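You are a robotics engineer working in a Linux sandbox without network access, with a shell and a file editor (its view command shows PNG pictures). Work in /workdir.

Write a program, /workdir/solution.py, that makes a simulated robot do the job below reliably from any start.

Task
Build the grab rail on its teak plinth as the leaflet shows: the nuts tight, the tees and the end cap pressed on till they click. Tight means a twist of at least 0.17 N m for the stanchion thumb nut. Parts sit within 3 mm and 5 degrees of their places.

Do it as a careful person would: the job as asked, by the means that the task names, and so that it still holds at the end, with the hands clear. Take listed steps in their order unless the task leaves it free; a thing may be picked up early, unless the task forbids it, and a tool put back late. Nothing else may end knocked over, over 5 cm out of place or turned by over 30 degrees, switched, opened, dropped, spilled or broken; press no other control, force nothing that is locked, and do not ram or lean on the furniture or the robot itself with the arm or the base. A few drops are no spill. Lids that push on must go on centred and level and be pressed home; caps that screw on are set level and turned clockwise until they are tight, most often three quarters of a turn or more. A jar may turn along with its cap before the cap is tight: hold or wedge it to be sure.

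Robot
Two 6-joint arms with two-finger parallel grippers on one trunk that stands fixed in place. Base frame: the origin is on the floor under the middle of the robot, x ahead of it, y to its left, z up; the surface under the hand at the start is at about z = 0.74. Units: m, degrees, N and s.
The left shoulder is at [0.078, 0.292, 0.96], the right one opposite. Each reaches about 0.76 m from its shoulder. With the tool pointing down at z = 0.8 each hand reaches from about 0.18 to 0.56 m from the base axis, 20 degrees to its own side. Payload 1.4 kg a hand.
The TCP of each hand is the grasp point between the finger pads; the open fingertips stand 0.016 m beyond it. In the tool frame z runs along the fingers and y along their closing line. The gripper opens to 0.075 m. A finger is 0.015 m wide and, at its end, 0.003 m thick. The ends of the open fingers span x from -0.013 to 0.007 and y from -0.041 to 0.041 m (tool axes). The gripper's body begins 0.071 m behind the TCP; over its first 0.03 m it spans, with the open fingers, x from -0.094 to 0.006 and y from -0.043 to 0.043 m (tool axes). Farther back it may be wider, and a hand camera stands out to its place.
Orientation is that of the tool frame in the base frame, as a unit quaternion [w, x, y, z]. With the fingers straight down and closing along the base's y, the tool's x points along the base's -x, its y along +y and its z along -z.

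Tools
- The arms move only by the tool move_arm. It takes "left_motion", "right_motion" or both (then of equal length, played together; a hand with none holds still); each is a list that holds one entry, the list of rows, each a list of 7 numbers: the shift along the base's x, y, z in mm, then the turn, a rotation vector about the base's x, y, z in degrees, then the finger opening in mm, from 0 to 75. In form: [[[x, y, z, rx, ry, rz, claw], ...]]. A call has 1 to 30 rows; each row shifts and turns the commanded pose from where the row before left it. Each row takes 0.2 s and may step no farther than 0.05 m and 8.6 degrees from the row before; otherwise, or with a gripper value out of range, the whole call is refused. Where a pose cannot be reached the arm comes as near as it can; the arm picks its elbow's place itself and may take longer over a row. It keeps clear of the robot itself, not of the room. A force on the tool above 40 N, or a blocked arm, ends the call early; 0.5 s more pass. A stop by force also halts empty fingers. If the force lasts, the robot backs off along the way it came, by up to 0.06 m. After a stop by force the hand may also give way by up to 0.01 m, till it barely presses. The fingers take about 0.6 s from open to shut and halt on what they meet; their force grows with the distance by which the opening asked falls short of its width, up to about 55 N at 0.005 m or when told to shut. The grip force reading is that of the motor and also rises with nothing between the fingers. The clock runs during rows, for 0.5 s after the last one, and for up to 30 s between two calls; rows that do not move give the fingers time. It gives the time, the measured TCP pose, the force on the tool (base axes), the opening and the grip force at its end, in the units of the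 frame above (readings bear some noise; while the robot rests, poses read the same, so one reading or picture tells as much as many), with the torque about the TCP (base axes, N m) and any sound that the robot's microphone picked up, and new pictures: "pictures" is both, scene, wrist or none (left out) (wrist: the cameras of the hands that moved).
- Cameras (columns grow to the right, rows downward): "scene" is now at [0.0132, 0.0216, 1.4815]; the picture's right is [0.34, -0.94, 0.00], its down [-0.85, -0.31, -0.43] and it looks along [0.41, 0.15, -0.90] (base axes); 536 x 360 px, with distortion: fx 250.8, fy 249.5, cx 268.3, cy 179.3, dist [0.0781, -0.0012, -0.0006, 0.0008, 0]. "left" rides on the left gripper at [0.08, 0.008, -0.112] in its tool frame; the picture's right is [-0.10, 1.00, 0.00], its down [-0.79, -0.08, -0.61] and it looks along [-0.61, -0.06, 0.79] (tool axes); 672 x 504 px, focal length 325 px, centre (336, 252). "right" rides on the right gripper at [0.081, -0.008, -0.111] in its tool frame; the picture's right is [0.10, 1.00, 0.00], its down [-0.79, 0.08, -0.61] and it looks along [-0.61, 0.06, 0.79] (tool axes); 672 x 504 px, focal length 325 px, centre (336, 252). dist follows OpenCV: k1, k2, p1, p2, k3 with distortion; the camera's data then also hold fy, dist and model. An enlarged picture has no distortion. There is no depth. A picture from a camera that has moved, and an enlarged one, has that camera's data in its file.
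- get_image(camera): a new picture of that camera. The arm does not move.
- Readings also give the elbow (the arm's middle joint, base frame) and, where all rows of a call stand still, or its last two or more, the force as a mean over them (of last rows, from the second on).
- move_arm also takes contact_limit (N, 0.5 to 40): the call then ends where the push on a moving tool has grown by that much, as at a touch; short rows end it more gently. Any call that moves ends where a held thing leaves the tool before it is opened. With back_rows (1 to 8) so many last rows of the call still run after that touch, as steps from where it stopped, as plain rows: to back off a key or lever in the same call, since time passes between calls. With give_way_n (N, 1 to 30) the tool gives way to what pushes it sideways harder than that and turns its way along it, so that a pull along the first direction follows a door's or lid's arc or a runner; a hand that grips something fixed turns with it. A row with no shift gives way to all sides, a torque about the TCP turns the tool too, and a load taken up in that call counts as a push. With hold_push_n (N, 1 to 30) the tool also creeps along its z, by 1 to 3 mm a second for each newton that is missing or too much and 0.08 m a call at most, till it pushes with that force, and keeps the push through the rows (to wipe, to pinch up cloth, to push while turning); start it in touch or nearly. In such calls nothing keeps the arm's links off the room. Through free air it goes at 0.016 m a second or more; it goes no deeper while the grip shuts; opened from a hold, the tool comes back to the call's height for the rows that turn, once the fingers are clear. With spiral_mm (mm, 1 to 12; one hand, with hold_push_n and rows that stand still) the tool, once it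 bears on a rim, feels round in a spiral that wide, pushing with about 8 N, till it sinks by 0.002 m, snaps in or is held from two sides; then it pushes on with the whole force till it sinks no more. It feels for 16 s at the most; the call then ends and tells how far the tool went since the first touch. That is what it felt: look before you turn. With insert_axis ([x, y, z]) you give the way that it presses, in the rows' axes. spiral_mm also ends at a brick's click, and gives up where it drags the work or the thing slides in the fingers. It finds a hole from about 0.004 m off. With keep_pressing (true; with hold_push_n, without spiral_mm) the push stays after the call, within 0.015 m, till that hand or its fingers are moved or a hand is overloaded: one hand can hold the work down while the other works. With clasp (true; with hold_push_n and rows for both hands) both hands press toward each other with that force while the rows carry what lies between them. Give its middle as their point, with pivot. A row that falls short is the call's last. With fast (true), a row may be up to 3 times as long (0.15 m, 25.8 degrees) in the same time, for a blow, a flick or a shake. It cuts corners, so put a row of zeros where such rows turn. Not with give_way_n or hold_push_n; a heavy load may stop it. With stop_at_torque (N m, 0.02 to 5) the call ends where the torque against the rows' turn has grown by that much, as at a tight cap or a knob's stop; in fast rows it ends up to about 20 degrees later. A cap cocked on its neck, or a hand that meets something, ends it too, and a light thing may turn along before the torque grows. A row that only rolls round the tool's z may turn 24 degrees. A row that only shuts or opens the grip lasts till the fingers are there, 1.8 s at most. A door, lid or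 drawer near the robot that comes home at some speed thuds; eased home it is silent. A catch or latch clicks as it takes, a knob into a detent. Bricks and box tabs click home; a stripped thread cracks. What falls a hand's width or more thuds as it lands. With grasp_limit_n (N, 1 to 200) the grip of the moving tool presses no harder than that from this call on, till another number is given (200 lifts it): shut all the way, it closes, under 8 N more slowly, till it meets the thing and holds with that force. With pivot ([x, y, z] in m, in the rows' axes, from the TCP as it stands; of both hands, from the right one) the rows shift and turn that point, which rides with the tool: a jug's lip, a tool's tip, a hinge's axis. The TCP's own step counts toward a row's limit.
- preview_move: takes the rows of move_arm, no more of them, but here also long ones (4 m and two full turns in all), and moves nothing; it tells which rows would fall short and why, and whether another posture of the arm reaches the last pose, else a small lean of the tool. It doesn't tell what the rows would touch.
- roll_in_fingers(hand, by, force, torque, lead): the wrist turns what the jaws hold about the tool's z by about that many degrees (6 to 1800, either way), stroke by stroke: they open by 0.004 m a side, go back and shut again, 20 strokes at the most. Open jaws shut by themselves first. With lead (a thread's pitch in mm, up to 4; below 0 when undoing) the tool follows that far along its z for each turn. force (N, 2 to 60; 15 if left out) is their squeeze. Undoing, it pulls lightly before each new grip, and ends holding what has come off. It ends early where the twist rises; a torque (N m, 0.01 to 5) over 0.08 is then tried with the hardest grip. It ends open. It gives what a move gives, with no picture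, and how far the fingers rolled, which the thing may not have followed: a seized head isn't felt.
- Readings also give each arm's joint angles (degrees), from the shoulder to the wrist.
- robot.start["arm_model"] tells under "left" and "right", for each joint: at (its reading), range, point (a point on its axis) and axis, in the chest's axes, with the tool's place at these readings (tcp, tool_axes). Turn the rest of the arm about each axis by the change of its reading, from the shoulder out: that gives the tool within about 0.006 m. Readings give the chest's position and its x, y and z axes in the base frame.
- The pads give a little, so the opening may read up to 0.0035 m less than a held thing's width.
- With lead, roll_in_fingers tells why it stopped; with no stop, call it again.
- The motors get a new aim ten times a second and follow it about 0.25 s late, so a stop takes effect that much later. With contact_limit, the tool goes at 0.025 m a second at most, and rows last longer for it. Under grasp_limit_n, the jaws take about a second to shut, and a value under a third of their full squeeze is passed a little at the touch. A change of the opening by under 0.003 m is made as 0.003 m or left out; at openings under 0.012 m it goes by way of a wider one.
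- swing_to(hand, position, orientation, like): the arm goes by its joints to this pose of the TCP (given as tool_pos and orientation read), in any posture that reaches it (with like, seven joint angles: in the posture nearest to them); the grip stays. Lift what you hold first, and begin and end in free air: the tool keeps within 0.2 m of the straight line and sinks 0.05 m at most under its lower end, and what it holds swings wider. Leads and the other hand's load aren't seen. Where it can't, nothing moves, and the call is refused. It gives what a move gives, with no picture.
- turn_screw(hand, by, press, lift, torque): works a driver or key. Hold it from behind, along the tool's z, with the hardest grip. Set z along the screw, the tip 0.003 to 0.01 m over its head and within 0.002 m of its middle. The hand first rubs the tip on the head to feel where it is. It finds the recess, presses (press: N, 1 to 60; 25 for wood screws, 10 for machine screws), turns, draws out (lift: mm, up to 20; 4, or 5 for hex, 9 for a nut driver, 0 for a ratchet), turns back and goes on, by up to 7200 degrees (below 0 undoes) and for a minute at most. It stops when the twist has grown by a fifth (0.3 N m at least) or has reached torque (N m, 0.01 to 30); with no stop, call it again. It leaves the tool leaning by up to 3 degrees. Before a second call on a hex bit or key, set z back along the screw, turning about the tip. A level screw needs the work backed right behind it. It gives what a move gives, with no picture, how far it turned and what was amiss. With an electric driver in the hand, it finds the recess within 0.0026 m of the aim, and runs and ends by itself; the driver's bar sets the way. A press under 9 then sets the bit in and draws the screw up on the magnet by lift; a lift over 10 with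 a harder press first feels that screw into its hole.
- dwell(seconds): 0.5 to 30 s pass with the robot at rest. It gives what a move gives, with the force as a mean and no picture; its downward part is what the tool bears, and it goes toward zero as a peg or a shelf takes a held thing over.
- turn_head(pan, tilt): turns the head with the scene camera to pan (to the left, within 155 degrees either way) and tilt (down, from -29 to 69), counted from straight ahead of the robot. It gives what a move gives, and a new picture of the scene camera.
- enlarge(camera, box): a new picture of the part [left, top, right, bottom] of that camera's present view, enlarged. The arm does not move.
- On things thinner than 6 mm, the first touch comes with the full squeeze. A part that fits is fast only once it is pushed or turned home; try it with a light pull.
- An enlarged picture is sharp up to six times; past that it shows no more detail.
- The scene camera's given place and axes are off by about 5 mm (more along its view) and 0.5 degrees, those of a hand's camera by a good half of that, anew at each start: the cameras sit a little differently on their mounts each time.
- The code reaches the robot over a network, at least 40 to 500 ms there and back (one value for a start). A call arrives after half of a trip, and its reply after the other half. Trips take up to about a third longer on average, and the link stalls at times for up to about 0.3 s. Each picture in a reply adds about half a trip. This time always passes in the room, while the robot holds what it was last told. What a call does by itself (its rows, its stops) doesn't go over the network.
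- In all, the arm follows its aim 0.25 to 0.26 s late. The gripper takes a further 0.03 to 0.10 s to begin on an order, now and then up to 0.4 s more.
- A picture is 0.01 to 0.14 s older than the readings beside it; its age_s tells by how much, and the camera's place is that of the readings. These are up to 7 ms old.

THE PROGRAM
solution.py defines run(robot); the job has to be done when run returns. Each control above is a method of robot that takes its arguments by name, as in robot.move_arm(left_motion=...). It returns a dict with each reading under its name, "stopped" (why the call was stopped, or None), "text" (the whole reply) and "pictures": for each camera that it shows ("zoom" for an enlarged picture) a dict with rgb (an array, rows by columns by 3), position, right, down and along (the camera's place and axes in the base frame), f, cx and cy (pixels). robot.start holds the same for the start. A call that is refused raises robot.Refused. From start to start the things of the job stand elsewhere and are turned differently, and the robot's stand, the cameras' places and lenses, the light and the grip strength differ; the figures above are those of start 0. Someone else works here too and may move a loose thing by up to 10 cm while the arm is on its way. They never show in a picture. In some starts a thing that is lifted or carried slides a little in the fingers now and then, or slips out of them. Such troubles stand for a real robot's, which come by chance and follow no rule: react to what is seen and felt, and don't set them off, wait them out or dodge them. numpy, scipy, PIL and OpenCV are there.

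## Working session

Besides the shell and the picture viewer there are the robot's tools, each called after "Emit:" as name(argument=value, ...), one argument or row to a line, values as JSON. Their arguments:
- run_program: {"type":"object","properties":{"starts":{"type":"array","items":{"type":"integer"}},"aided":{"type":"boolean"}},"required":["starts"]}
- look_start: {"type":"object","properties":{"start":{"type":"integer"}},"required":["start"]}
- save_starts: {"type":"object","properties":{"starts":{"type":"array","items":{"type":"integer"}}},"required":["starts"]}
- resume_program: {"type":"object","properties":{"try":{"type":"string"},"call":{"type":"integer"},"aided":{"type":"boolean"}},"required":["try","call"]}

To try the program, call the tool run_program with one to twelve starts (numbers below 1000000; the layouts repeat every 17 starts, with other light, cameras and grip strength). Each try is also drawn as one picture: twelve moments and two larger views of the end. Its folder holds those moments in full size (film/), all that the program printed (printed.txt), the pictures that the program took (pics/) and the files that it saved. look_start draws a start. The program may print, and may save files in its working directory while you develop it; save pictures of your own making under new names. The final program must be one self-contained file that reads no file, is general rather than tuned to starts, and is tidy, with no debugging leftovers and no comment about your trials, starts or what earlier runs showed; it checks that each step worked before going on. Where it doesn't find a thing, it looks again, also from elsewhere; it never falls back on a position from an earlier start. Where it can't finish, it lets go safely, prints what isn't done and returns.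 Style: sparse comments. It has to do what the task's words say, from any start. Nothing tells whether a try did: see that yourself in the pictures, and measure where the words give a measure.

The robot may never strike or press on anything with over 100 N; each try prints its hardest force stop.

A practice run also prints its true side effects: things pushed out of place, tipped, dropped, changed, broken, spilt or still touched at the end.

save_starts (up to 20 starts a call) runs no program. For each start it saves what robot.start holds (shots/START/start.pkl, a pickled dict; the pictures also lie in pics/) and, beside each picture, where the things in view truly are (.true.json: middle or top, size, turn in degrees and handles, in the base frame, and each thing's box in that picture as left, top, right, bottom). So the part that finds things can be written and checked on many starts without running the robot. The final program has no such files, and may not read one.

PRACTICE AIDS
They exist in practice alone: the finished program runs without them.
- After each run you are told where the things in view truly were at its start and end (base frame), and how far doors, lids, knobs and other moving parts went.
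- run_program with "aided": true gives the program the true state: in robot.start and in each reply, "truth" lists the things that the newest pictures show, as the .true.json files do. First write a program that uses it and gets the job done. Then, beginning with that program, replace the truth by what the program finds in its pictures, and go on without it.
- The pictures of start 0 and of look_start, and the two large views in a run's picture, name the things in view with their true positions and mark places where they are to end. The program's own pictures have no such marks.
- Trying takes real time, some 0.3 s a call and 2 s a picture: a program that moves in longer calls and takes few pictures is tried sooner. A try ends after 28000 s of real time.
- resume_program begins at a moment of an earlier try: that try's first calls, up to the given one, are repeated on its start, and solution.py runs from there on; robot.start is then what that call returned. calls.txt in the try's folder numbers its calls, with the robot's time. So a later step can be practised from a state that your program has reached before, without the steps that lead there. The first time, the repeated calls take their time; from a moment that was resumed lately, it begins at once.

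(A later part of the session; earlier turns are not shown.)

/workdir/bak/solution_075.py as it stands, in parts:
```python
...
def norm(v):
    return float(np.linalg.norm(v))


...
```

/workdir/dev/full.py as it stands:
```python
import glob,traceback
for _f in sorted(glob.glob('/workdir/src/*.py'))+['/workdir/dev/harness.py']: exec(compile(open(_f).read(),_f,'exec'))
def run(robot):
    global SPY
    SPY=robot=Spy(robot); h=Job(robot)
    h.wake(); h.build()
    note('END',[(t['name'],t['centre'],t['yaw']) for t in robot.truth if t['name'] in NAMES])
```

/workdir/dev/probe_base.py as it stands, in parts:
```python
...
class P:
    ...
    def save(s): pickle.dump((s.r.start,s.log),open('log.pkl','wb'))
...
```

View /workdir/runs/075_start303/film.png

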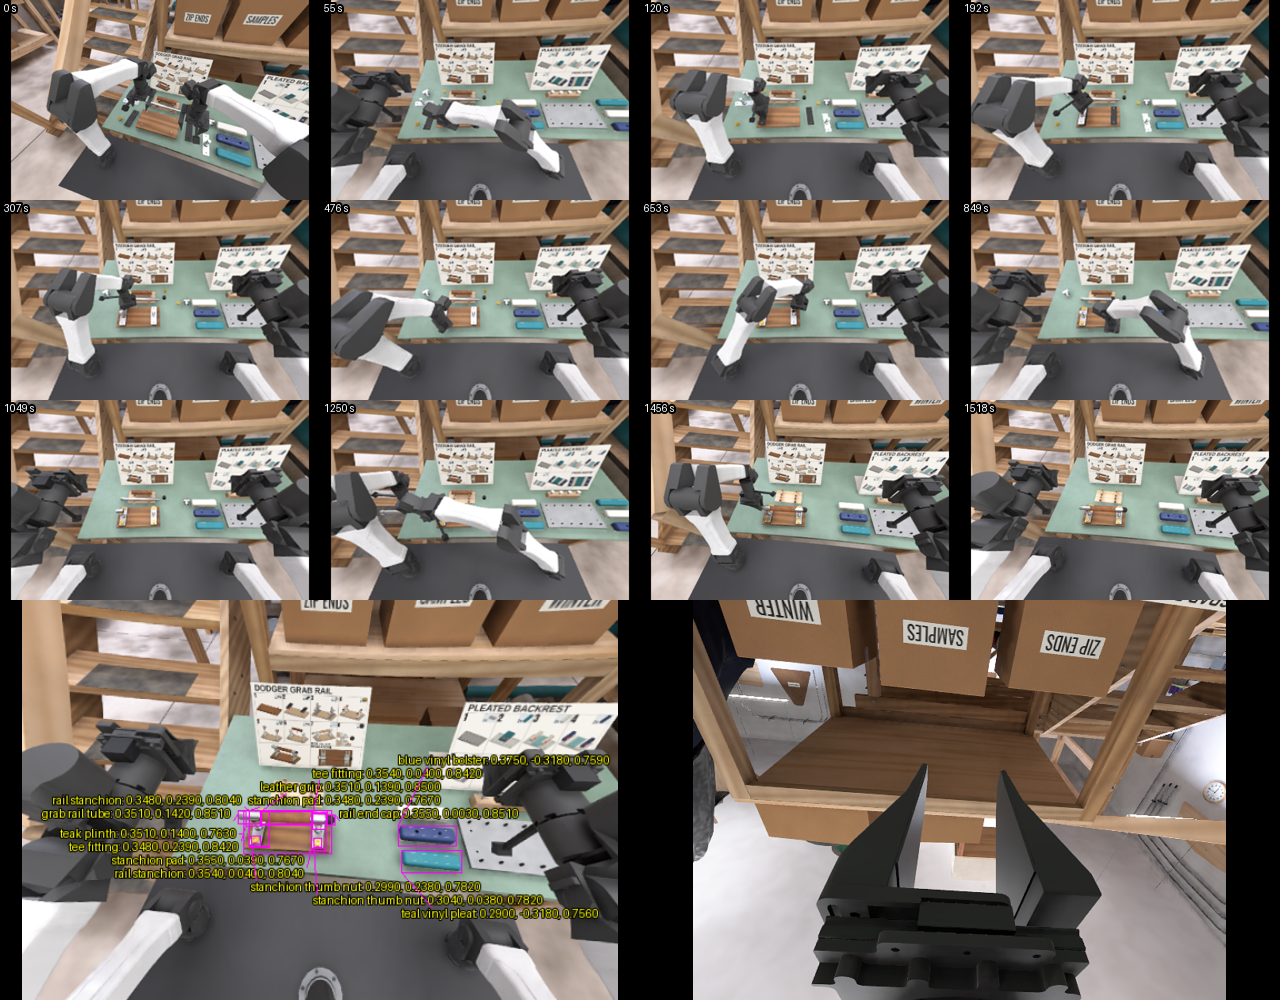

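```bash
cd /workdir
cat > dev/ends.py <<'E'
# usage: python3 dev/ends.py file  (lines: start: "truly, at the end" text) -> errors in the plinth's frame
import re,sys,numpy as np
want={'stanchion pad':[(0,100,27),(0,-100,27)],'rail stanchion':[(0,100,64),(0,-100,64)],'tee fitting':[(0,100,102.2),(0,-100,102.2)],
 'stanchion thumb nut':[(a,b,41.5) for a in(50,-50) for b in(100,-100)],'leather grip':[(0,0,112.2)],'grab rail tube':[(0,2.6,112.2)],'rail end cap':[(0,-135.7,112.2)]}
for l in open(sys.argv[1]):
    s,l=l.split(':',1)
    T=[(n.strip(),np.array(eval(p))*1e3,float(a)) for n,p,a in re.findall(r'([a-z ]+) middle (\[[^]]*\]), turned (-?[\d.]+)',l)]
    _,c,a=T[0]; a=np.radians((a+180)%180-90); R=np.array([[np.cos(a),-np.sin(a),0],[np.sin(a),np.cos(a),0],[0,0,1]]); c[2]=740
    out={}; worst=0
    for n,p,t in T:
        if n in want:
            e=min(((p-c)@R-w for w in np.array(want[n])),key=np.linalg.norm); out.setdefault(n.split()[-1],[]).append(np.linalg.norm(e))
            if n.split()[-1] not in('nut','cap'): worst=max(worst,abs((t-T[0][2]+45)%90-45))
    print(s,' '.join('%s(%d) %.1f'%(k,len(v),max(v)) for k,v in out.items()),'turn',worst)
E
cat > /tmp/e075.txt <<'E'
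300: teak plinth middle [0.283, 0.115, 0.763], turned -89.0 degrees; stanchion pad middle [0.281, 0.214, 0.767], turned -89.0 degrees; rail stanchion middle [0.28, 0.215, 0.804], turned -89.0 degrees; stanchion pad middle [0.285, 0.016, 0.767], turned -89.0 degrees; rail stanchion middle [0.285, 0.014, 0.804], turned 91.0 degrees; leather grip middle [0.282, 0.115, 0.85], turned -179.0 degrees; grab rail tube middle [0.282, 0.118, 0.851], turned -179.0 degrees; tee fitting middle [0.28, 0.215, 0.842], turned 91.0 degrees; tee fitting middle [0.285, 0.014, 0.842], turned -89.0 degrees; stanchion thumb nut middle [0.331, 0.216, 0.782], turned -72.0 degrees; stanchion thumb nut middle [0.231, 0.214, 0.782], turned -10.0 degrees; stanchion thumb nut middle [0.235, 0.014, 0.782], turned -137.0 degrees; stanchion thumb nut middle [0.335, 0.016, 0.782], turned -70.0 degrees; rail end cap middle [0.286, -0.021, 0.851], turned 1.0 degrees
301: teak plinth middle [0.381, 0.047, 0.763], turned -89.0 degrees; stanchion pad middle [0.378, 0.147, 0.767], turned -89.0 degrees; rail stanchion middle [0.378, 0.147, 0.804], turned 91.0 degrees; stanchion pad middle [0.383, -0.053, 0.767], turned -89.0 degrees; rail stanchion middle [0.382, -0.053, 0.804], turned -89.0 degrees; leather grip middle [0.38, 0.047, 0.85], turned -178.0 degrees; grab rail tube middle [0.38, 0.05, 0.851], turned 0.0 degrees; tee fitting middle [0.378, 0.147, 0.842], turned 91.0 degrees; tee fitting middle [0.382, -0.053, 0.842], turned 91.0 degrees; stanchion thumb nut middle [0.428, 0.148, 0.782], turned 145.0 degrees; stanchion thumb nut middle [0.328, 0.145, 0.782], turned -3.0 degrees; stanchion thumb nut middle [0.333, -0.055, 0.782], turned 113.0 degrees; stanchion thumb nut middle [0.433, -0.052, 0.782],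 turned 115.0 degrees; rail end cap middle [0.383, -0.089, 0.851], turned 1.0 degrees
302: teak plinth middle [0.285, 0.09, 0.763], turned -89.0 degrees; stanchion pad middle [0.283, 0.189, 0.767], turned -89.0 degrees; rail stanchion middle [0.284, 0.189, 0.804], turned 91.0 degrees; stanchion pad middle [0.288, -0.009, 0.767], turned -89.0 degrees; rail stanchion middle [0.287, -0.01, 0.804], turned -89.0 degrees; leather grip middle [0.285, 0.089, 0.85], turned 2.0 degrees; grab rail tube middle [0.285, 0.092, 0.851], turned 180.0 degrees; tee fitting middle [0.284, 0.189, 0.842], turned -89.0 degrees; tee fitting middle [0.287, -0.01, 0.842], turned -89.0 degrees; stanchion thumb nut middle [0.333, 0.191, 0.782], turned 170.0 degrees; stanchion thumb nut middle [0.233, 0.189, 0.782], turned 156.0 degrees; stanchion thumb nut middle [0.237, -0.011, 0.782], turned 22.0 degrees; stanchion thumb nut middle [0.337, -0.009, 0.782], turned 31.0 degrees; rail end cap middle [0.287, -0.047, 0.851], turned -179.0 degrees
303: teak plinth middle [0.351, 0.14, 0.763], turned -88.0 degrees; stanchion pad middle [0.348, 0.239, 0.767], turned -88.0 degrees; rail stanchion middle [0.348, 0.239, 0.804], turned 92.0 degrees; stanchion pad middle [0.355, 0.039, 0.767], turned -88.0 degrees; rail stanchion middle [0.354, 0.04, 0.804], turned -89.0 degrees; leather grip middle [0.351, 0.139, 0.85], turned -178.0 degrees; grab rail tube middle [0.351, 0.142, 0.851], turned -179.0 degrees; tee fitting middle [0.348, 0.239, 0.842], turned -88.0 degrees; tee fitting middle [0.354, 0.04, 0.842], turned 91.0 degrees; stanchion thumb nut middle [0.299, 0.238, 0.782], turned -25.0 degrees; stanchion thumb nut middle [0.399, 0.241, 0.782], turned -107.0 degrees; stanchion thumb nut middle [0.404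, 0.041, 0.782], turned -106.0 degrees; stanchion thumb nut middle [0.304, 0.038, 0.782], turned 7.0 degrees; rail end cap middle [0.355, 0.003, 0.851], turned 2.0 degrees
304: teak plinth middle [0.409, 0.135, 0.763], turned 94.0 degrees; stanchion pad middle [0.402, 0.234, 0.767], turned -86.0 degrees; rail stanchion middle [0.402, 0.235, 0.804], turned -86.0 degrees; stanchion pad middle [0.415, 0.035, 0.767], turned -86.0 degrees; rail stanchion middle [0.415, 0.035, 0.804], turned -86.0 degrees; leather grip middle [0.408, 0.134, 0.85], turned 4.0 degrees; grab rail tube middle [0.408, 0.138, 0.851], turned -176.0 degrees; tee fitting middle [0.402, 0.235, 0.842], turned -86.0 degrees; tee fitting middle [0.415, 0.035, 0.842], turned 94.0 degrees; stanchion thumb nut middle [0.352, 0.231, 0.782], turned -71.0 degrees; stanchion thumb nut middle [0.451, 0.239, 0.782], turned 156.0 degrees; stanchion thumb nut middle [0.466, 0.039, 0.782], turned -70.0 degrees; stanchion thumb nut middle [0.366, 0.032, 0.782], turned 48.0 degrees; rail end cap middle [0.418, -0.001, 0.851], turned -176.0 degrees
305: teak plinth middle [0.322, -0.028, 0.763], turned -87.0 degrees; stanchion pad middle [0.318, 0.071, 0.767], turned -87.0 degrees; rail stanchion middle [0.316, 0.071, 0.804], turned 93.0 degrees; stanchion pad middle [0.327, -0.128, 0.767], turned -87.0 degrees; rail stanchion middle [0.328, -0.127, 0.804], turned -87.0 degrees; leather grip middle [0.322, -0.027, 0.85], turned 3.0 degrees; grab rail tube middle [0.322, -0.025, 0.851], turned -177.0 degrees; tee fitting middle [0.316, 0.071, 0.842], turned 93.0 degrees; tee fitting middle [0.328, -0.127, 0.842], turned 93.0 degrees; stanchion thumb nut middle [0.367, 0.074, 0.782], turned 166.0 degrees; stanchion thumb nut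 middle [0.267, 0.069, 0.782], turned 70.0 degrees; stanchion thumb nut middle [0.277, -0.131, 0.782], turned -109.0 degrees; stanchion thumb nut middle [0.377, -0.125, 0.782], turned -50.0 degrees; rail end cap middle [0.33, -0.164, 0.851], turned 3.0 degrees
306: teak plinth middle [0.343, 0.137, 0.763], turned -93.0 degrees; stanchion pad middle [0.348, 0.236, 0.767], turned -93.0 degrees; rail stanchion middle [0.349, 0.236, 0.804], turned -94.0 degrees; stanchion pad middle [0.337, 0.037, 0.767], turned -93.0 degrees; rail stanchion middle [0.338, 0.038, 0.804], turned -94.0 degrees; leather grip middle [0.343, 0.137, 0.85], turned 177.0 degrees; grab rail tube middle [0.343, 0.14, 0.851], turned 177.0 degrees; tee fitting middle [0.348, 0.236, 0.842], turned 87.0 degrees; tee fitting middle [0.338, 0.038, 0.842], turned 87.0 degrees; stanchion thumb nut middle [0.299, 0.24, 0.782], turned 117.0 degrees; stanchion thumb nut middle [0.399, 0.234, 0.782], turned -147.0 degrees; stanchion thumb nut middle [0.288, 0.04, 0.782], turned 32.0 degrees; stanchion thumb nut middle [0.388, 0.035, 0.782], turned 6.0 degrees; rail end cap middle [0.336, 0.001, 0.851], turned 177.0 degrees
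307: teak plinth middle [0.355, 0.025, 0.763], turned -90.0 degrees; stanchion pad middle [0.354, 0.124, 0.767], turned -90.0 degrees; rail stanchion middle [0.355, 0.124, 0.804], turned -90.0 degrees; stanchion pad middle [0.354, -0.075, 0.767], turned -90.0 degrees; rail stanchion middle [0.354, -0.075, 0.804], turned -90.0 degrees; leather grip middle [0.354, 0.025, 0.85], turned 0.0 degrees; grab rail tube middle [0.354, 0.027, 0.851], turned 0.0 degrees; tee fitting middle [0.355, 0.124, 0.842], turned 90.0 degrees; tee fitting middle [0.354, -0.075, 0.842], turned 89.0 degrees; stanchion thumb nut middle [0.405, 0.125, 0.782], turned -110.0 degrees; stanchion thumb nut middle [0.305, 0.125, 0.782], turned 114.0 degrees; stanchion thumb nut middle [0.404, -0.075, 0.782], turned -154.0 degrees; stanchion thumb nut middle [0.304, -0.075, 0.782], turned -78.0 degrees; rail end cap middle [0.353, -0.112, 0.851], turned 0.0 degrees
308: teak plinth middle [0.299, 0.108, 0.763], turned -87.0 degrees; stanchion pad middle [0.293, 0.207, 0.767], turned 93.0 degrees; rail stanchion middle [0.293, 0.207, 0.804], turned -87.0 degrees; stanchion pad middle [0.304, 0.009, 0.767], turned -87.0 degrees; rail stanchion middle [0.303, 0.008, 0.804], turned -87.0 degrees; leather grip middle [0.298, 0.108, 0.85], turned -177.0 degrees; grab rail tube middle [0.298, 0.11, 0.851], turned -177.0 degrees; tee fitting middle [0.293, 0.207, 0.842], turned 93.0 degrees; tee fitting middle [0.303, 0.008, 0.842], turned 93.0 degrees; stanchion thumb nut middle [0.244, 0.205, 0.782], turned 136.0 degrees; stanchion thumb nut middle [0.344, 0.21, 0.782], turned -28.0 degrees; stanchion thumb nut middle [0.254, 0.005, 0.782], turned 60.0 degrees; stanchion thumb nut middle [0.354, 0.01, 0.782],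 turned 7.0 degrees; rail end cap middle [0.305, -0.029, 0.851], turned -177.0 degrees
309: teak plinth middle [0.33, 0.089, 0.763], turned -96.0 degrees; stanchion pad middle [0.34, 0.188, 0.767], turned -96.0 degrees; rail stanchion middle [0.341, 0.188, 0.804], turned 84.0 degrees; stanchion pad middle [0.319, -0.01, 0.767], turned -96.0 degrees; rail stanchion middle [0.319, -0.01, 0.804], turned 84.0 degrees; leather grip middle [0.33, 0.089, 0.85], turned -7.0 degrees; grab rail tube middle [0.33, 0.092, 0.851], turned 174.0 degrees; tee fitting middle [0.341, 0.188, 0.842], turned 84.0 degrees; tee fitting middle [0.319, -0.01, 0.842], turned 83.0 degrees; stanchion thumb nut middle [0.39, 0.183, 0.782], turned -125.0 degrees; stanchion thumb nut middle [0.291, 0.194, 0.782], turned -102.0 degrees; stanchion thumb nut middle [0.369, -0.016, 0.782], turned -72.0 degrees; stanchion thumb nut middle [0.269, -0.005, 0.782], turned 76.0 degrees; rail end cap middle [0.315, -0.047, 0.851], turned 174.0 degrees
E
python3 dev/ends.py /tmp/e075.txt
python3 - <<'E'
import glob
from PIL import Image,ImageDraw
S=Image.new('RGB',(3*520,4*350))
for k,s in enumerate(range(300,310)):
    f=sorted(glob.glob(f'/workdir/runs/075_start{s}/pics/*zoom*.png'))[-1]
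    im=Image.open(f).convert('RGB').resize((520,350)); ImageDraw.Draw(im).text((4,4),str(s),fill=(255,255,0)); S.paste(im,(k%3*520,k//3*350))
S.save('/workdir/pics/m.png')
E
```

```text
300 pad(2) 1.0 stanchion(2) 1.3 grip(1) 2.4 tube(1) 1.6 fitting(2) 1.3 nut(4) 0.6 cap(1) 1.4 turn 0
301 pad(2) 1.3 stanchion(2) 1.3 grip(1) 2.4 tube(1) 1.6 fitting(2) 1.3 nut(4) 1.8 cap(1) 1.3 turn 1.0
302 pad(2) 1.6 stanchion(2) 1.2 grip(1) 2.4 tube(1) 1.3 fitting(2) 1.3 nut(4) 0.6 cap(1) 1.8 turn 1.0
303 pad(2) 1.2 stanchion(2) 1.1 grip(1) 2.4 tube(1) 1.3 fitting(2) 1.1 nut(4) 1.7 cap(1) 2.0 turn 1.0
304 pad(2) 1.0 stanchion(2) 1.0 grip(1) 2.6 tube(1) 1.5 fitting(2) 1.0 nut(4) 1.3 cap(1) 1.4 turn 0
305 pad(2) 1.5 stanchion(2) 1.2 grip(1) 2.4 tube(1) 1.3 fitting(2) 1.2 nut(4) 0.8 cap(1) 1.6 turn 0
306 pad(2) 0.9 stanchion(2) 1.2 grip(1) 2.2 tube(1) 1.3 fitting(2) 0.9 nut(4) 1.0 cap(1) 1.3 turn 1.0
307 pad(2) 1.4 stanchion(2) 1.0 grip(1) 2.4 tube(1) 1.7 fitting(2) 1.0 nut(4) 1.1 cap(1) 2.7 turn 1.0
308 pad(2) 1.2 stanchion(2) 1.2 grip(1) 2.4 tube(1) 1.6 fitting(2) 1.3 nut(4) 0.9 cap(1) 2.2 turn 0
309 pad(2) 0.7 stanchion(2) 0.7 grip(1) 2.2 tube(1) 1.3 fitting(2) 0.7 nut(4) 1.0 cap(1) 1.8 turn 1.0
```

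View /workdir/pics/m.png

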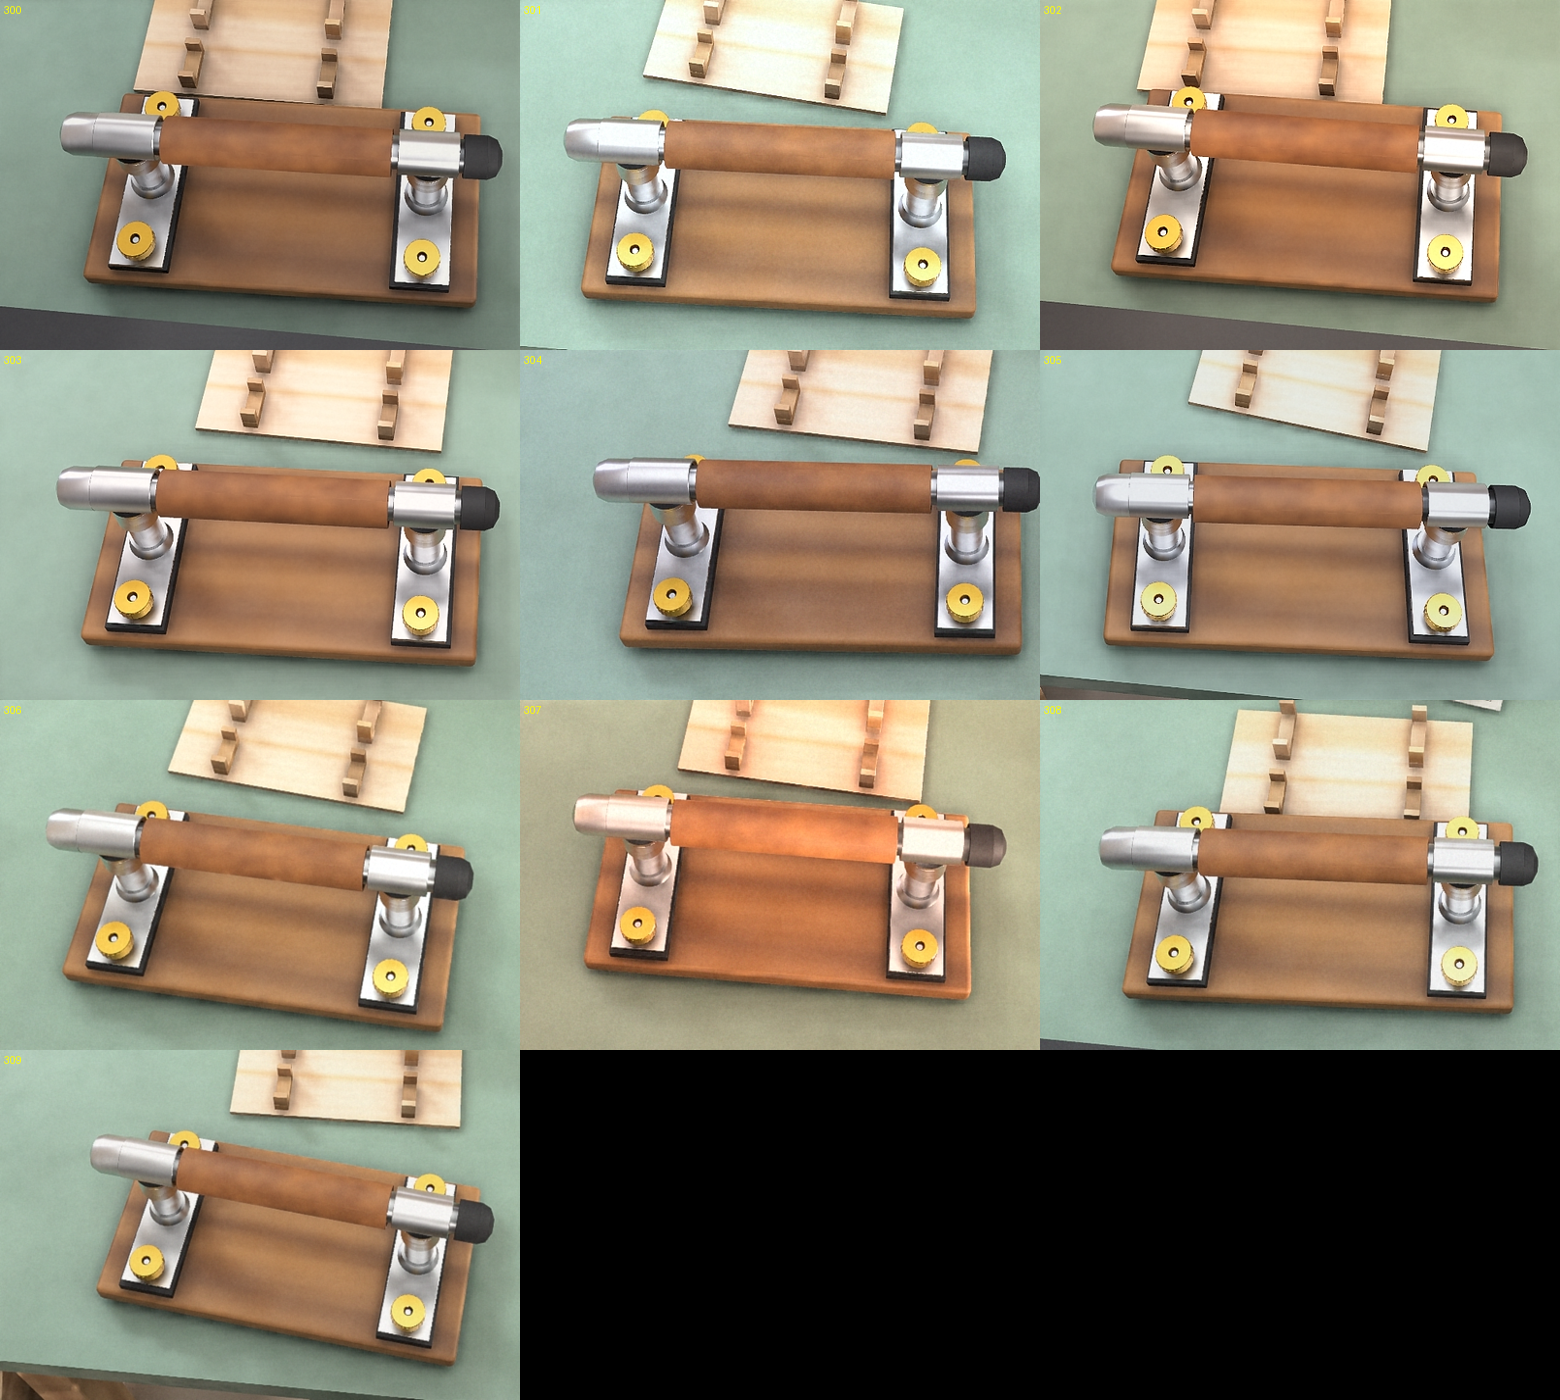

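```bash
cd /workdir && cp dev/full.py solution.py && for r in runs/068_start2*; do echo $r $(grep -B1 "nut seat" $r/notes.txt | grep -c stroke) $(grep "stroke" $r/notes.txt | awk '$9>0{printf "%s(%s) ", $5,$7}'); done; grep -h "stroke" runs/068_start208/notes.txt | tail -4
```

```text
runs/068_start202 4 138(0.08) 275(0.11) 413(0.10) 550(0.07) 688(0.05) 825(0.11) 963(0.10) 1100(0.11) 1237(0.11) 1375(0.12) 1512(0.08) 1649(0.11) 1787(0.08) 1924(0.06) 2062(0.07) 2196(-0.09) 138(0.09) 276(0.10) 414(0.08) 552(0.09) 689(0.06) 828(0.08) 965(0.11) 1103(0.11) 1241(0.09) 1378(0.07) 1516(0.05) 1654(0.07) 1791(0.10) 1929(0.08) 2067(0.04) 2171(-0.18) 137(0.07) 275(0.06) 412(0.07) 549(0.08) 687(0.08) 824(0.10) 962(0.05) 1099(0.09) 1237(0.08) 1374(0.09) 1511(0.09) 1649(0.06) 1786(0.08) 1923(0.10) 2061(0.12) 2197(0.19) 2229(-0.09) 92(0.07) 184(0.09) 277(0.10) 369(0.10) 461(0.09) 553(0.07) 646(0.10) 738(0.07) 830(0.08) 923(0.13) 1015(0.06) 1107(0.10) 1200(0.10) 1293(0.07) 1385(0.10) 1477(0.06) 1569(0.06) 1662(0.09) 1754(0.05) 1846(0.11) 1938(0.10) 2031(0.10) 2123(0.08) 2194(-0.12)
runs/068_start206 0
runs/068_start208 4 137(0.04) 275(0.04) 412(0.08) 550(0.10) 687(0.05) 825(0.09) 963(0.05) 1100(0.06) 1238(0.05) 1376(0.06) 1513(0.06) 1651(0.04) 1788(0.08) 1926(0.09) 2064(0.08) 2176(-0.08) 45(0.08) 89(0.05) 133(0.03) 178(0.07) 222(0.07) 267(0.05) 312(0.05) 356(0.09) 401(0.09) 445(0.10) 490(0.05) 534(0.08) 579(0.06) 623(0.05) 667(0.08) 712(0.09) 756(0.04) 801(0.09) 845(0.05) 890(0.11) 935(0.03) 979(0.06) 1023(0.08) 1068(0.09) 1112(0.10) 1157(0.09) 1201(0.06) 1245(0.08) 1290(0.11) 1334(0.11) 1379(0.10) 1423(0.05) 1468(0.05) 1512(0.07) 1557(0.07) 1602(0.06) 1646(0.04) 1690(0.10) 1735(0.11) 1779(0.07) 1824(0.08) 1868(0.05) 1913(0.07) 1957(0.07) 2002(0.08) 2046(0.06) 2091(0.04) 2135(0.10) 2178(0.31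) 2189(-0.10) 138(0.07) 275(0.06) 413(0.07) 550(0.07) 687(0.06) 824(0.06) 962(0.08) 1099(0.06) 1237(0.06) 1375(0.04) 1512(0.09) 1649(0.06) 1787(0.05) 1924(0.06) 2062(0.05) 2187(-0.04) 48(0.08) 95(0.05) 143(0.09) 190(0.08) 238(0.06) 285(0.09) 332(0.09) 380(0.11) 428(0.12) 475(0.09) 523(0.03) 570(0.06) 618(0.07) 665(0.06) 713(0.04) 760(0.09) 808(0.03) 855(0.05) 903(0.03) 950(0.09) 998(0.10) 1045(0.08) 1093(0.07) 1141(0.07) 1188(0.06) 1236(0.05) 1283(0.09) 1331(0.05) 1378(0.05) 1426(0.08) 1473(0.06) 1521(0.09) 1568(0.11) 1616(0.10) 1663(0.03) 1711(0.06) 1758(0.08) 1806(0.03) 1854(0.10) 1901(0.10) 1949(0.06) 1996(0.06) 2044(0.08) 2091(0.09) 2139(0.08) 2179(-0.08)
runs/068_start209 4 138(0.10) 275(0.09) 413(0.06) 550(0.09) 688(0.03) 826(0.06) 963(0.09) 1101(0.08) 1238(0.02) 1376(0.09) 1513(0.05) 1651(0.09) 1788(0.04) 1926(0.06) 2064(0.08) 2187(-0.10) 138(0.11) 275(0.09) 413(0.05) 551(0.09) 689(0.06) 827(0.09) 965(0.06) 1103(0.03) 1241(0.06) 1379(0.10) 1517(0.11) 1655(0.11) 1793(0.05) 1930(0.05) 2069(-0.03) 2176(-0.16) 114(0.09) 227(0.09) 341(0.11) 454(0.08) 568(0.07) 681(0.09) 795(0.10) 908(0.07) 1022(0.08) 1136(0.08) 1250(0.09) 1363(0.06) 1477(0.09) 1590(0.08) 1704(0.13) 1818(0.11) 1931(0.06) 2045(0.11) 2159(0.14) 2182(-0.09) 138(0.07) 276(0.05) 413(0.11) 551(0.06) 688(0.05) 826(0.10) 964(0.08) 1102(0.06) 1239(0.08) 1377(0.08) 1515(0.05) 1653(0.06) 1791(0.07) 1929(0.04) 2067(0.04) 2166(-0.13)
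runs/068_start210 4 138(0.09) 275(0.09) 413(0.08) 550(0.08) 688(0.09) 825(0.09) 963(0.10) 1101(0.07) 1238(0.03) 1376(0.06) 1514(0.12) 1651(0.07) 1789(0.07) 1926(0.09) 2064(0.08) 2192(-0.10) 44(0.07) 89(0.10) 134(0.08) 178(0.08) 223(0.06) 267(0.08) 312(0.08) 357(0.05) 401(0.09) 446(0.09) 491(0.07) 535(0.07) 580(0.04) 624(0.13) 669(0.10) 714(0.07) 758(0.07) 803(0.08) 848(0.10) 892(0.02) 937(0.09) 981(0.10) 1026(0.07) 1070(0.10) 1115(0.04) 1159(0.08) 1204(0.12) 1249(0.07) 1293(0.07) 1338(0.07) 1383(0.10) 1427(0.05) 1472(0.06) 1516(0.05) 1560(0.10) 1605(0.09) 1649(0.12) 1694(0.05) 1739(0.08) 1783(0.09) 1828(0.05) 1872(0.07) 1916(0.07) 1961(0.09) 2005(0.07) 2050(0.05) 2095(0.08) 2140(0.06) 2183(0.33) 2205(-0.02) 138(0.07) 275(0.08) 413(0.06) 550(0.11) 688(0.08) 825(0.11) 962(0.04) 1100(0.06) 1238(0.08) 1375(0.05) 1513(0.10) 1651(0.07) 1789(0.07) 1926(0.07) 2064(0.06) 2178(-0.13) 47(0.09) 95(0.05) 143(0.12) 190(0.05) 237(0.07) 285(0.10) 332(0.15) 380(0.06) 427(0.05) 475(0.10) 523(0.06) 570(0.07) 617(0.08) 665(0.12) 712(0.07) 760(0.07) 807(0.08) 854(0.11) 901(0.10) 949(0.10) 997(0.04) 1044(0.07) 1092(0.05) 1139(0.10) 1187(0.08) 1235(0.09) 1282(0.06) 1330(0.11) 1377(0.08) 1425(0.08) 1472(0.10) 1519(0.08) 1567(0.09) 1614(0.07) 1662(0.11) 1709(0.07) 1756(0.09) 1804(0.08) 1851(0.09) 1899(0.12) 1947(0.07) 1994(0.07) 2042(0.10) 2089(0.07) 2137(0.07) 2180(-0.08)
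runs/068_start211 4 138(0.08) 276(0.12) 413(0.05) 551(0.08) 689(0.07) 826(0.07) 964(0.09) 1101(0.08) 1239(0.11) 1376(0.06) 1514(0.10) 1651(0.08) 1789(0.09) 1926(0.07) 2064(0.07) 2187(-0.01) 138(0.11) 275(0.09) 413(0.08) 550(0.11) 688(0.08) 825(0.08) 962(0.11) 1101(0.12) 1238(0.12) 1376(0.08) 1514(0.12) 1652(0.08) 1790(0.07) 1928(0.10) 2066(0.03) 2185(-0.18) 138(0.07) 276(0.07) 413(0.07) 551(0.07) 688(0.03) 826(0.11) 963(0.08) 1101(0.06) 1238(0.10) 1375(0.05) 1513(0.11) 1650(0.10) 1788(0.11) 1925(0.08) 2062(0.10) 2184(-0.17) 93(0.05) 185(0.11) 278(0.11) 370(0.10) 463(0.07) 555(0.07) 648(0.10) 740(0.07) 833(0.06) 925(0.08) 1018(0.06) 1111(0.10) 1203(0.07) 1296(0.09) 1388(0.09) 1481(0.10) 1573(0.09) 1666(0.05) 1758(0.11) 1851(0.08) 1943(0.10) 2036(0.09) 2128(0.08) 2196(-0.08)
runs/068_start212 4 138(0.03) 275(0.07) 413(0.08) 550(0.07) 688(0.05) 825(0.08) 963(0.06) 1101(0.06) 1238(0.06) 1376(0.11) 1513(0.06) 1651(0.08) 1788(0.11) 1926(0.08) 2063(0.06) 2175(-0.03) 78(0.07) 155(0.07) 232(0.13) 310(0.08) 388(0.06) 465(0.08) 543(0.08) 620(0.09) 697(0.07) 775(0.09) 853(0.07) 930(0.05) 1008(0.07) 1085(0.01) 1163(0.07) 1240(0.09) 1318(0.07) 1395(0.10) 1473(0.09) 1550(0.08) 1628(0.11) 1705(0.08) 1783(0.11) 1860(0.09) 1937(0.07) 2015(0.08) 2092(0.07) 2169(0.17) 2177(-0.18) 138(0.07) 275(0.10) 413(0.10) 550(0.08) 688(0.11) 825(0.08) 963(0.11) 1100(0.05) 1237(0.07) 1375(0.06) 1512(0.07) 1650(0.04) 1787(0.10) 1925(0.07) 2062(0.05) 2177(-0.13) 101(0.07) 203(0.09) 304(0.04) 406(0.09) 507(0.10) 608(0.03) 710(-0.04) 812(0.08) 913(0.06) 1015(0.08) 1117(0.06) 1219(0.05) 1320(0.07) 1422(0.11) 1523(0.06) 1625(0.08) 1727(0.05) 1828(0.08) 1929(0.06) 2031(0.08) 2133(0.09) 2174(-0.07)
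runs/068_start213 4 137(0.08) 275(0.08) 413(0.06) 551(0.07) 688(0.08) 826(0.07) 963(0.09) 1101(0.09) 1239(0.08) 1376(0.07) 1513(0.10) 1651(0.10) 1788(0.09) 1926(0.08) 2063(0.06) 2175(-0.11) 45(0.10) 89(0.10) 134(0.05) 179(0.07) 223(0.07) 268(0.09) 312(0.06) 357(0.09) 402(0.05) 446(0.08) 491(0.06) 535(0.09) 580(0.08) 624(0.04) 669(0.07) 714(0.07) 759(0.04) 804(0.09) 849(0.04) 893(0.11) 938(0.09) 983(0.10) 1027(0.07) 1072(0.04) 1117(0.06) 1161(0.09) 1206(0.10) 1251(0.07) 1296(0.07) 1340(0.07) 1385(0.07) 1429(0.06) 1474(0.07) 1518(0.08) 1563(0.10) 1608(0.04) 1652(0.06) 1697(0.07) 1741(0.10) 1786(0.08) 1831(0.13) 1876(0.08) 1920(0.06) 1965(0.04) 2010(0.03) 2054(0.04) 2099(0.07) 2144(0.09) 2163(-0.09) 137(0.11) 275(0.07) 412(0.03) 550(0.09) 687(0.04) 824(0.06) 962(0.06) 1099(0.08) 1237(0.09) 1375(0.04) 1512(0.08) 1650(0.08) 1788(0.09) 1926(0.05) 2064(0.03) 2189(-0.07) 42(0.06) 83(0.04) 125(0.07) 166(0.08) 208(0.09) 250(0.07) 291(0.07) 333(0.06) 374(0.01) 416(0.07) 457(0.08) 499(0.07) 541(0.09) 582(0.06) 624(0.10) 666(0.03) 707(0.09) 749(0.07) 790(0.07) 832(0.10) 873(0.07) 915(0.06) 957(0.04) 998(0.08) 1040(0.07) 1081(0.06) 1123(0.03) 1164(0.05) 1206(0.04) 1247(0.07) 1289(0.08) 1331(0.03) 1372(0.03) 1413(0.08) 1455(0.05) 1496(0.06) 1538(0.04) 1580(0.06) 1621(0.06) 1663(0.07) 1704(0.08) 1746(0.03) 1787(0.07) 1829(0.08) 1871(0.06) 1912(0.10) 1954(0.04) 1995(0.08) 2037(0.07) 2078(0.06) 2120(0.07) 2162(0.07) 2201(0.34) 2213(-0.07)
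runs/068_start214 4 138(0.13) 275(0.10) 413(0.06) 550(0.07) 688(0.07) 825(0.07) 963(0.07) 1100(0.10) 1238(0.07) 1375(0.12) 1513(0.10) 1650(0.07) 1788(0.08) 1925(0.13) 2063(0.08) 2195(-0.12) 138(0.09) 275(0.11) 413(0.10) 550(0.09) 688(0.08) 826(0.08) 964(0.10) 1102(0.07) 1239(0.15) 1377(0.04) 1515(0.08) 1652(0.08) 1790(0.08) 1928(0.08) 2065(0.05) 2187(-0.19) 138(0.05) 275(0.10) 412(0.10) 549(0.11) 687(0.13) 824(0.10) 961(0.09) 1099(0.10) 1236(0.09) 1373(0.07) 1511(0.07) 1648(0.06) 1786(0.09) 1923(0.09) 2061(0.12) 2188(-0.04) 96(0.05) 191(0.08) 287(0.08) 382(0.10) 477(0.10) 573(0.04) 669(0.08) 764(0.07) 860(0.10) 956(0.06) 1051(0.09) 1147(0.05) 1242(0.07) 1338(0.06) 1434(0.04) 1529(0.06) 1625(0.09) 1721(0.11) 1816(0.06) 1912(0.07) 2008(0.03) 2103(0.10) 2198(0.18) 2214(-0.07)
runs/068_start215 4 137(0.11) 275(0.07) 413(0.08) 550(0.05) 688(0.07) 825(0.11) 963(0.05) 1100(0.06) 1238(0.06) 1375(0.08) 1513(0.07) 1650(0.08) 1787(0.05) 1925(0.05) 2062(0.05) 2174(-0.08) 33(0.08) 65(0.08) 97(0.13) 130(0.03) 162(0.05) 195(0.08) 228(0.07) 260(0.07) 293(0.08) 325(0.10) 358(0.07) 391(0.09) 423(0.09) 456(0.13) 488(0.07) 521(0.07) 554(0.05) 586(0.13) 619(0.06) 651(0.04) 684(0.05) 716(0.05) 749(0.07) 781(0.07) 814(0.05) 846(0.08) 878(0.09) 911(0.07) 943(0.09) 976(0.09) 1008(0.10) 1040(0.05) 1073(0.07) 1106(0.05) 1138(0.11) 1171(0.07) 1203(0.10) 1236(0.12) 1268(0.03) 1301(0.04) 1334(0.02) 1366(0.09) 1399(0.05) 1432(0.09) 1464(0.05) 1496(0.05) 1528(0.08) 1561(0.06) 1593(0.08) 1626(0.07) 1658(0.05) 1691(0.05) 1723(0.08) 1756(0.10) 1788(0.08) 1821(0.08) 1853(0.03) 1886(0.08) 1919(0.07) 1951(0.05) 1984(0.07) 2017(0.07) 2049(0.09) 2082(0.06) 2115(0.04) 2147(0.08) 2176(-0.09) 138(0.02) 275(0.07) 413(0.06) 550(0.09) 687(0.08) 825(0.06) 963(0.07) 1100(0.09) 1238(0.05) 1375(0.08) 1513(0.07) 1650(0.04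) 1788(0.08) 1925(0.05) 2063(0.12) 2179(-0.10) 39(0.06) 77(0.04) 115(0.06) 154(0.11) 192(0.05) 231(0.08) 269(0.08) 308(0.05) 346(0.07) 385(0.09) 423(0.08) 461(0.09) 500(0.04) 538(0.04) 577(0.03) 616(0.08) 654(0.11) 693(0.05) 731(0.07) 770(0.10) 808(0.08) 847(0.07) 885(0.08) 924(0.04) 962(0.08) 1001(0.05) 1039(0.11) 1078(0.08) 1116(0.07) 1155(0.07) 1193(0.07) 1232(0.04) 1271(0.10) 1309(0.10) 1347(0.06) 1386(0.07) 1424(0.07) 1463(0.06) 1501(0.04) 1540(0.06) 1578(0.09) 1617(0.09) 1656(0.05) 1694(0.11) 1733(0.09) 1771(0.07) 1810(0.07) 1848(0.06) 1887(0.08) 1925(0.11) 1964(0.06) 2002(0.08) 2041(0.05) 2079(0.01) 2118(0.11) 2157(0.11) 2191(-0.05)
runs/068_start216 4 138(0.08) 275(0.11) 413(0.05) 551(0.07) 689(0.10) 826(0.08) 964(0.10) 1101(0.08) 1239(0.07) 1377(0.09) 1514(0.08) 1652(0.07) 1790(0.06) 1927(0.01) 2065(0.07) 2197(-0.14) 138(0.10) 276(0.11) 414(0.08) 551(0.04) 689(0.09) 827(0.09) 965(0.11) 1103(0.08) 1241(0.04) 1378(0.08) 1516(0.07) 1654(0.12) 1792(0.08) 1929(0.07) 2067(0.10) 2180(-0.21) 138(0.12) 276(0.10) 414(0.06) 551(0.06) 689(0.12) 827(0.07) 965(0.07) 1102(0.11) 1240(0.11) 1378(0.05) 1515(0.10) 1653(0.08) 1791(0.08) 1929(0.11) 2066(0.05) 2192(-0.03) 93(0.11) 185(0.09) 277(0.08) 370(0.10) 462(0.11) 555(0.04) 647(0.08) 740(0.07) 832(0.12) 925(0.09) 1017(0.09) 1110(0.06) 1203(0.11) 1295(0.11) 1388(0.10) 1480(0.12) 1573(0.09) 1666(0.06) 1758(0.10) 1851(0.09) 1943(0.11) 2036(0.10) 2128(0.05) 2200(-0.06)
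[568 1081s] stroke 42 2044 tq 0.08 w 23.8 0 ('42.0', -80.0)
[570 1086s] stroke 43 2091 tq 0.09 w 23.5 0 ('42.0', -128.0)
[572 1091s] stroke 44 2139 tq 0.08 w 24.0 0 ('42.0', -176.0)
[574 1097s] stroke 45 2179 tq -0.08 w 23.3 1 ('42.0', 148.0)
```

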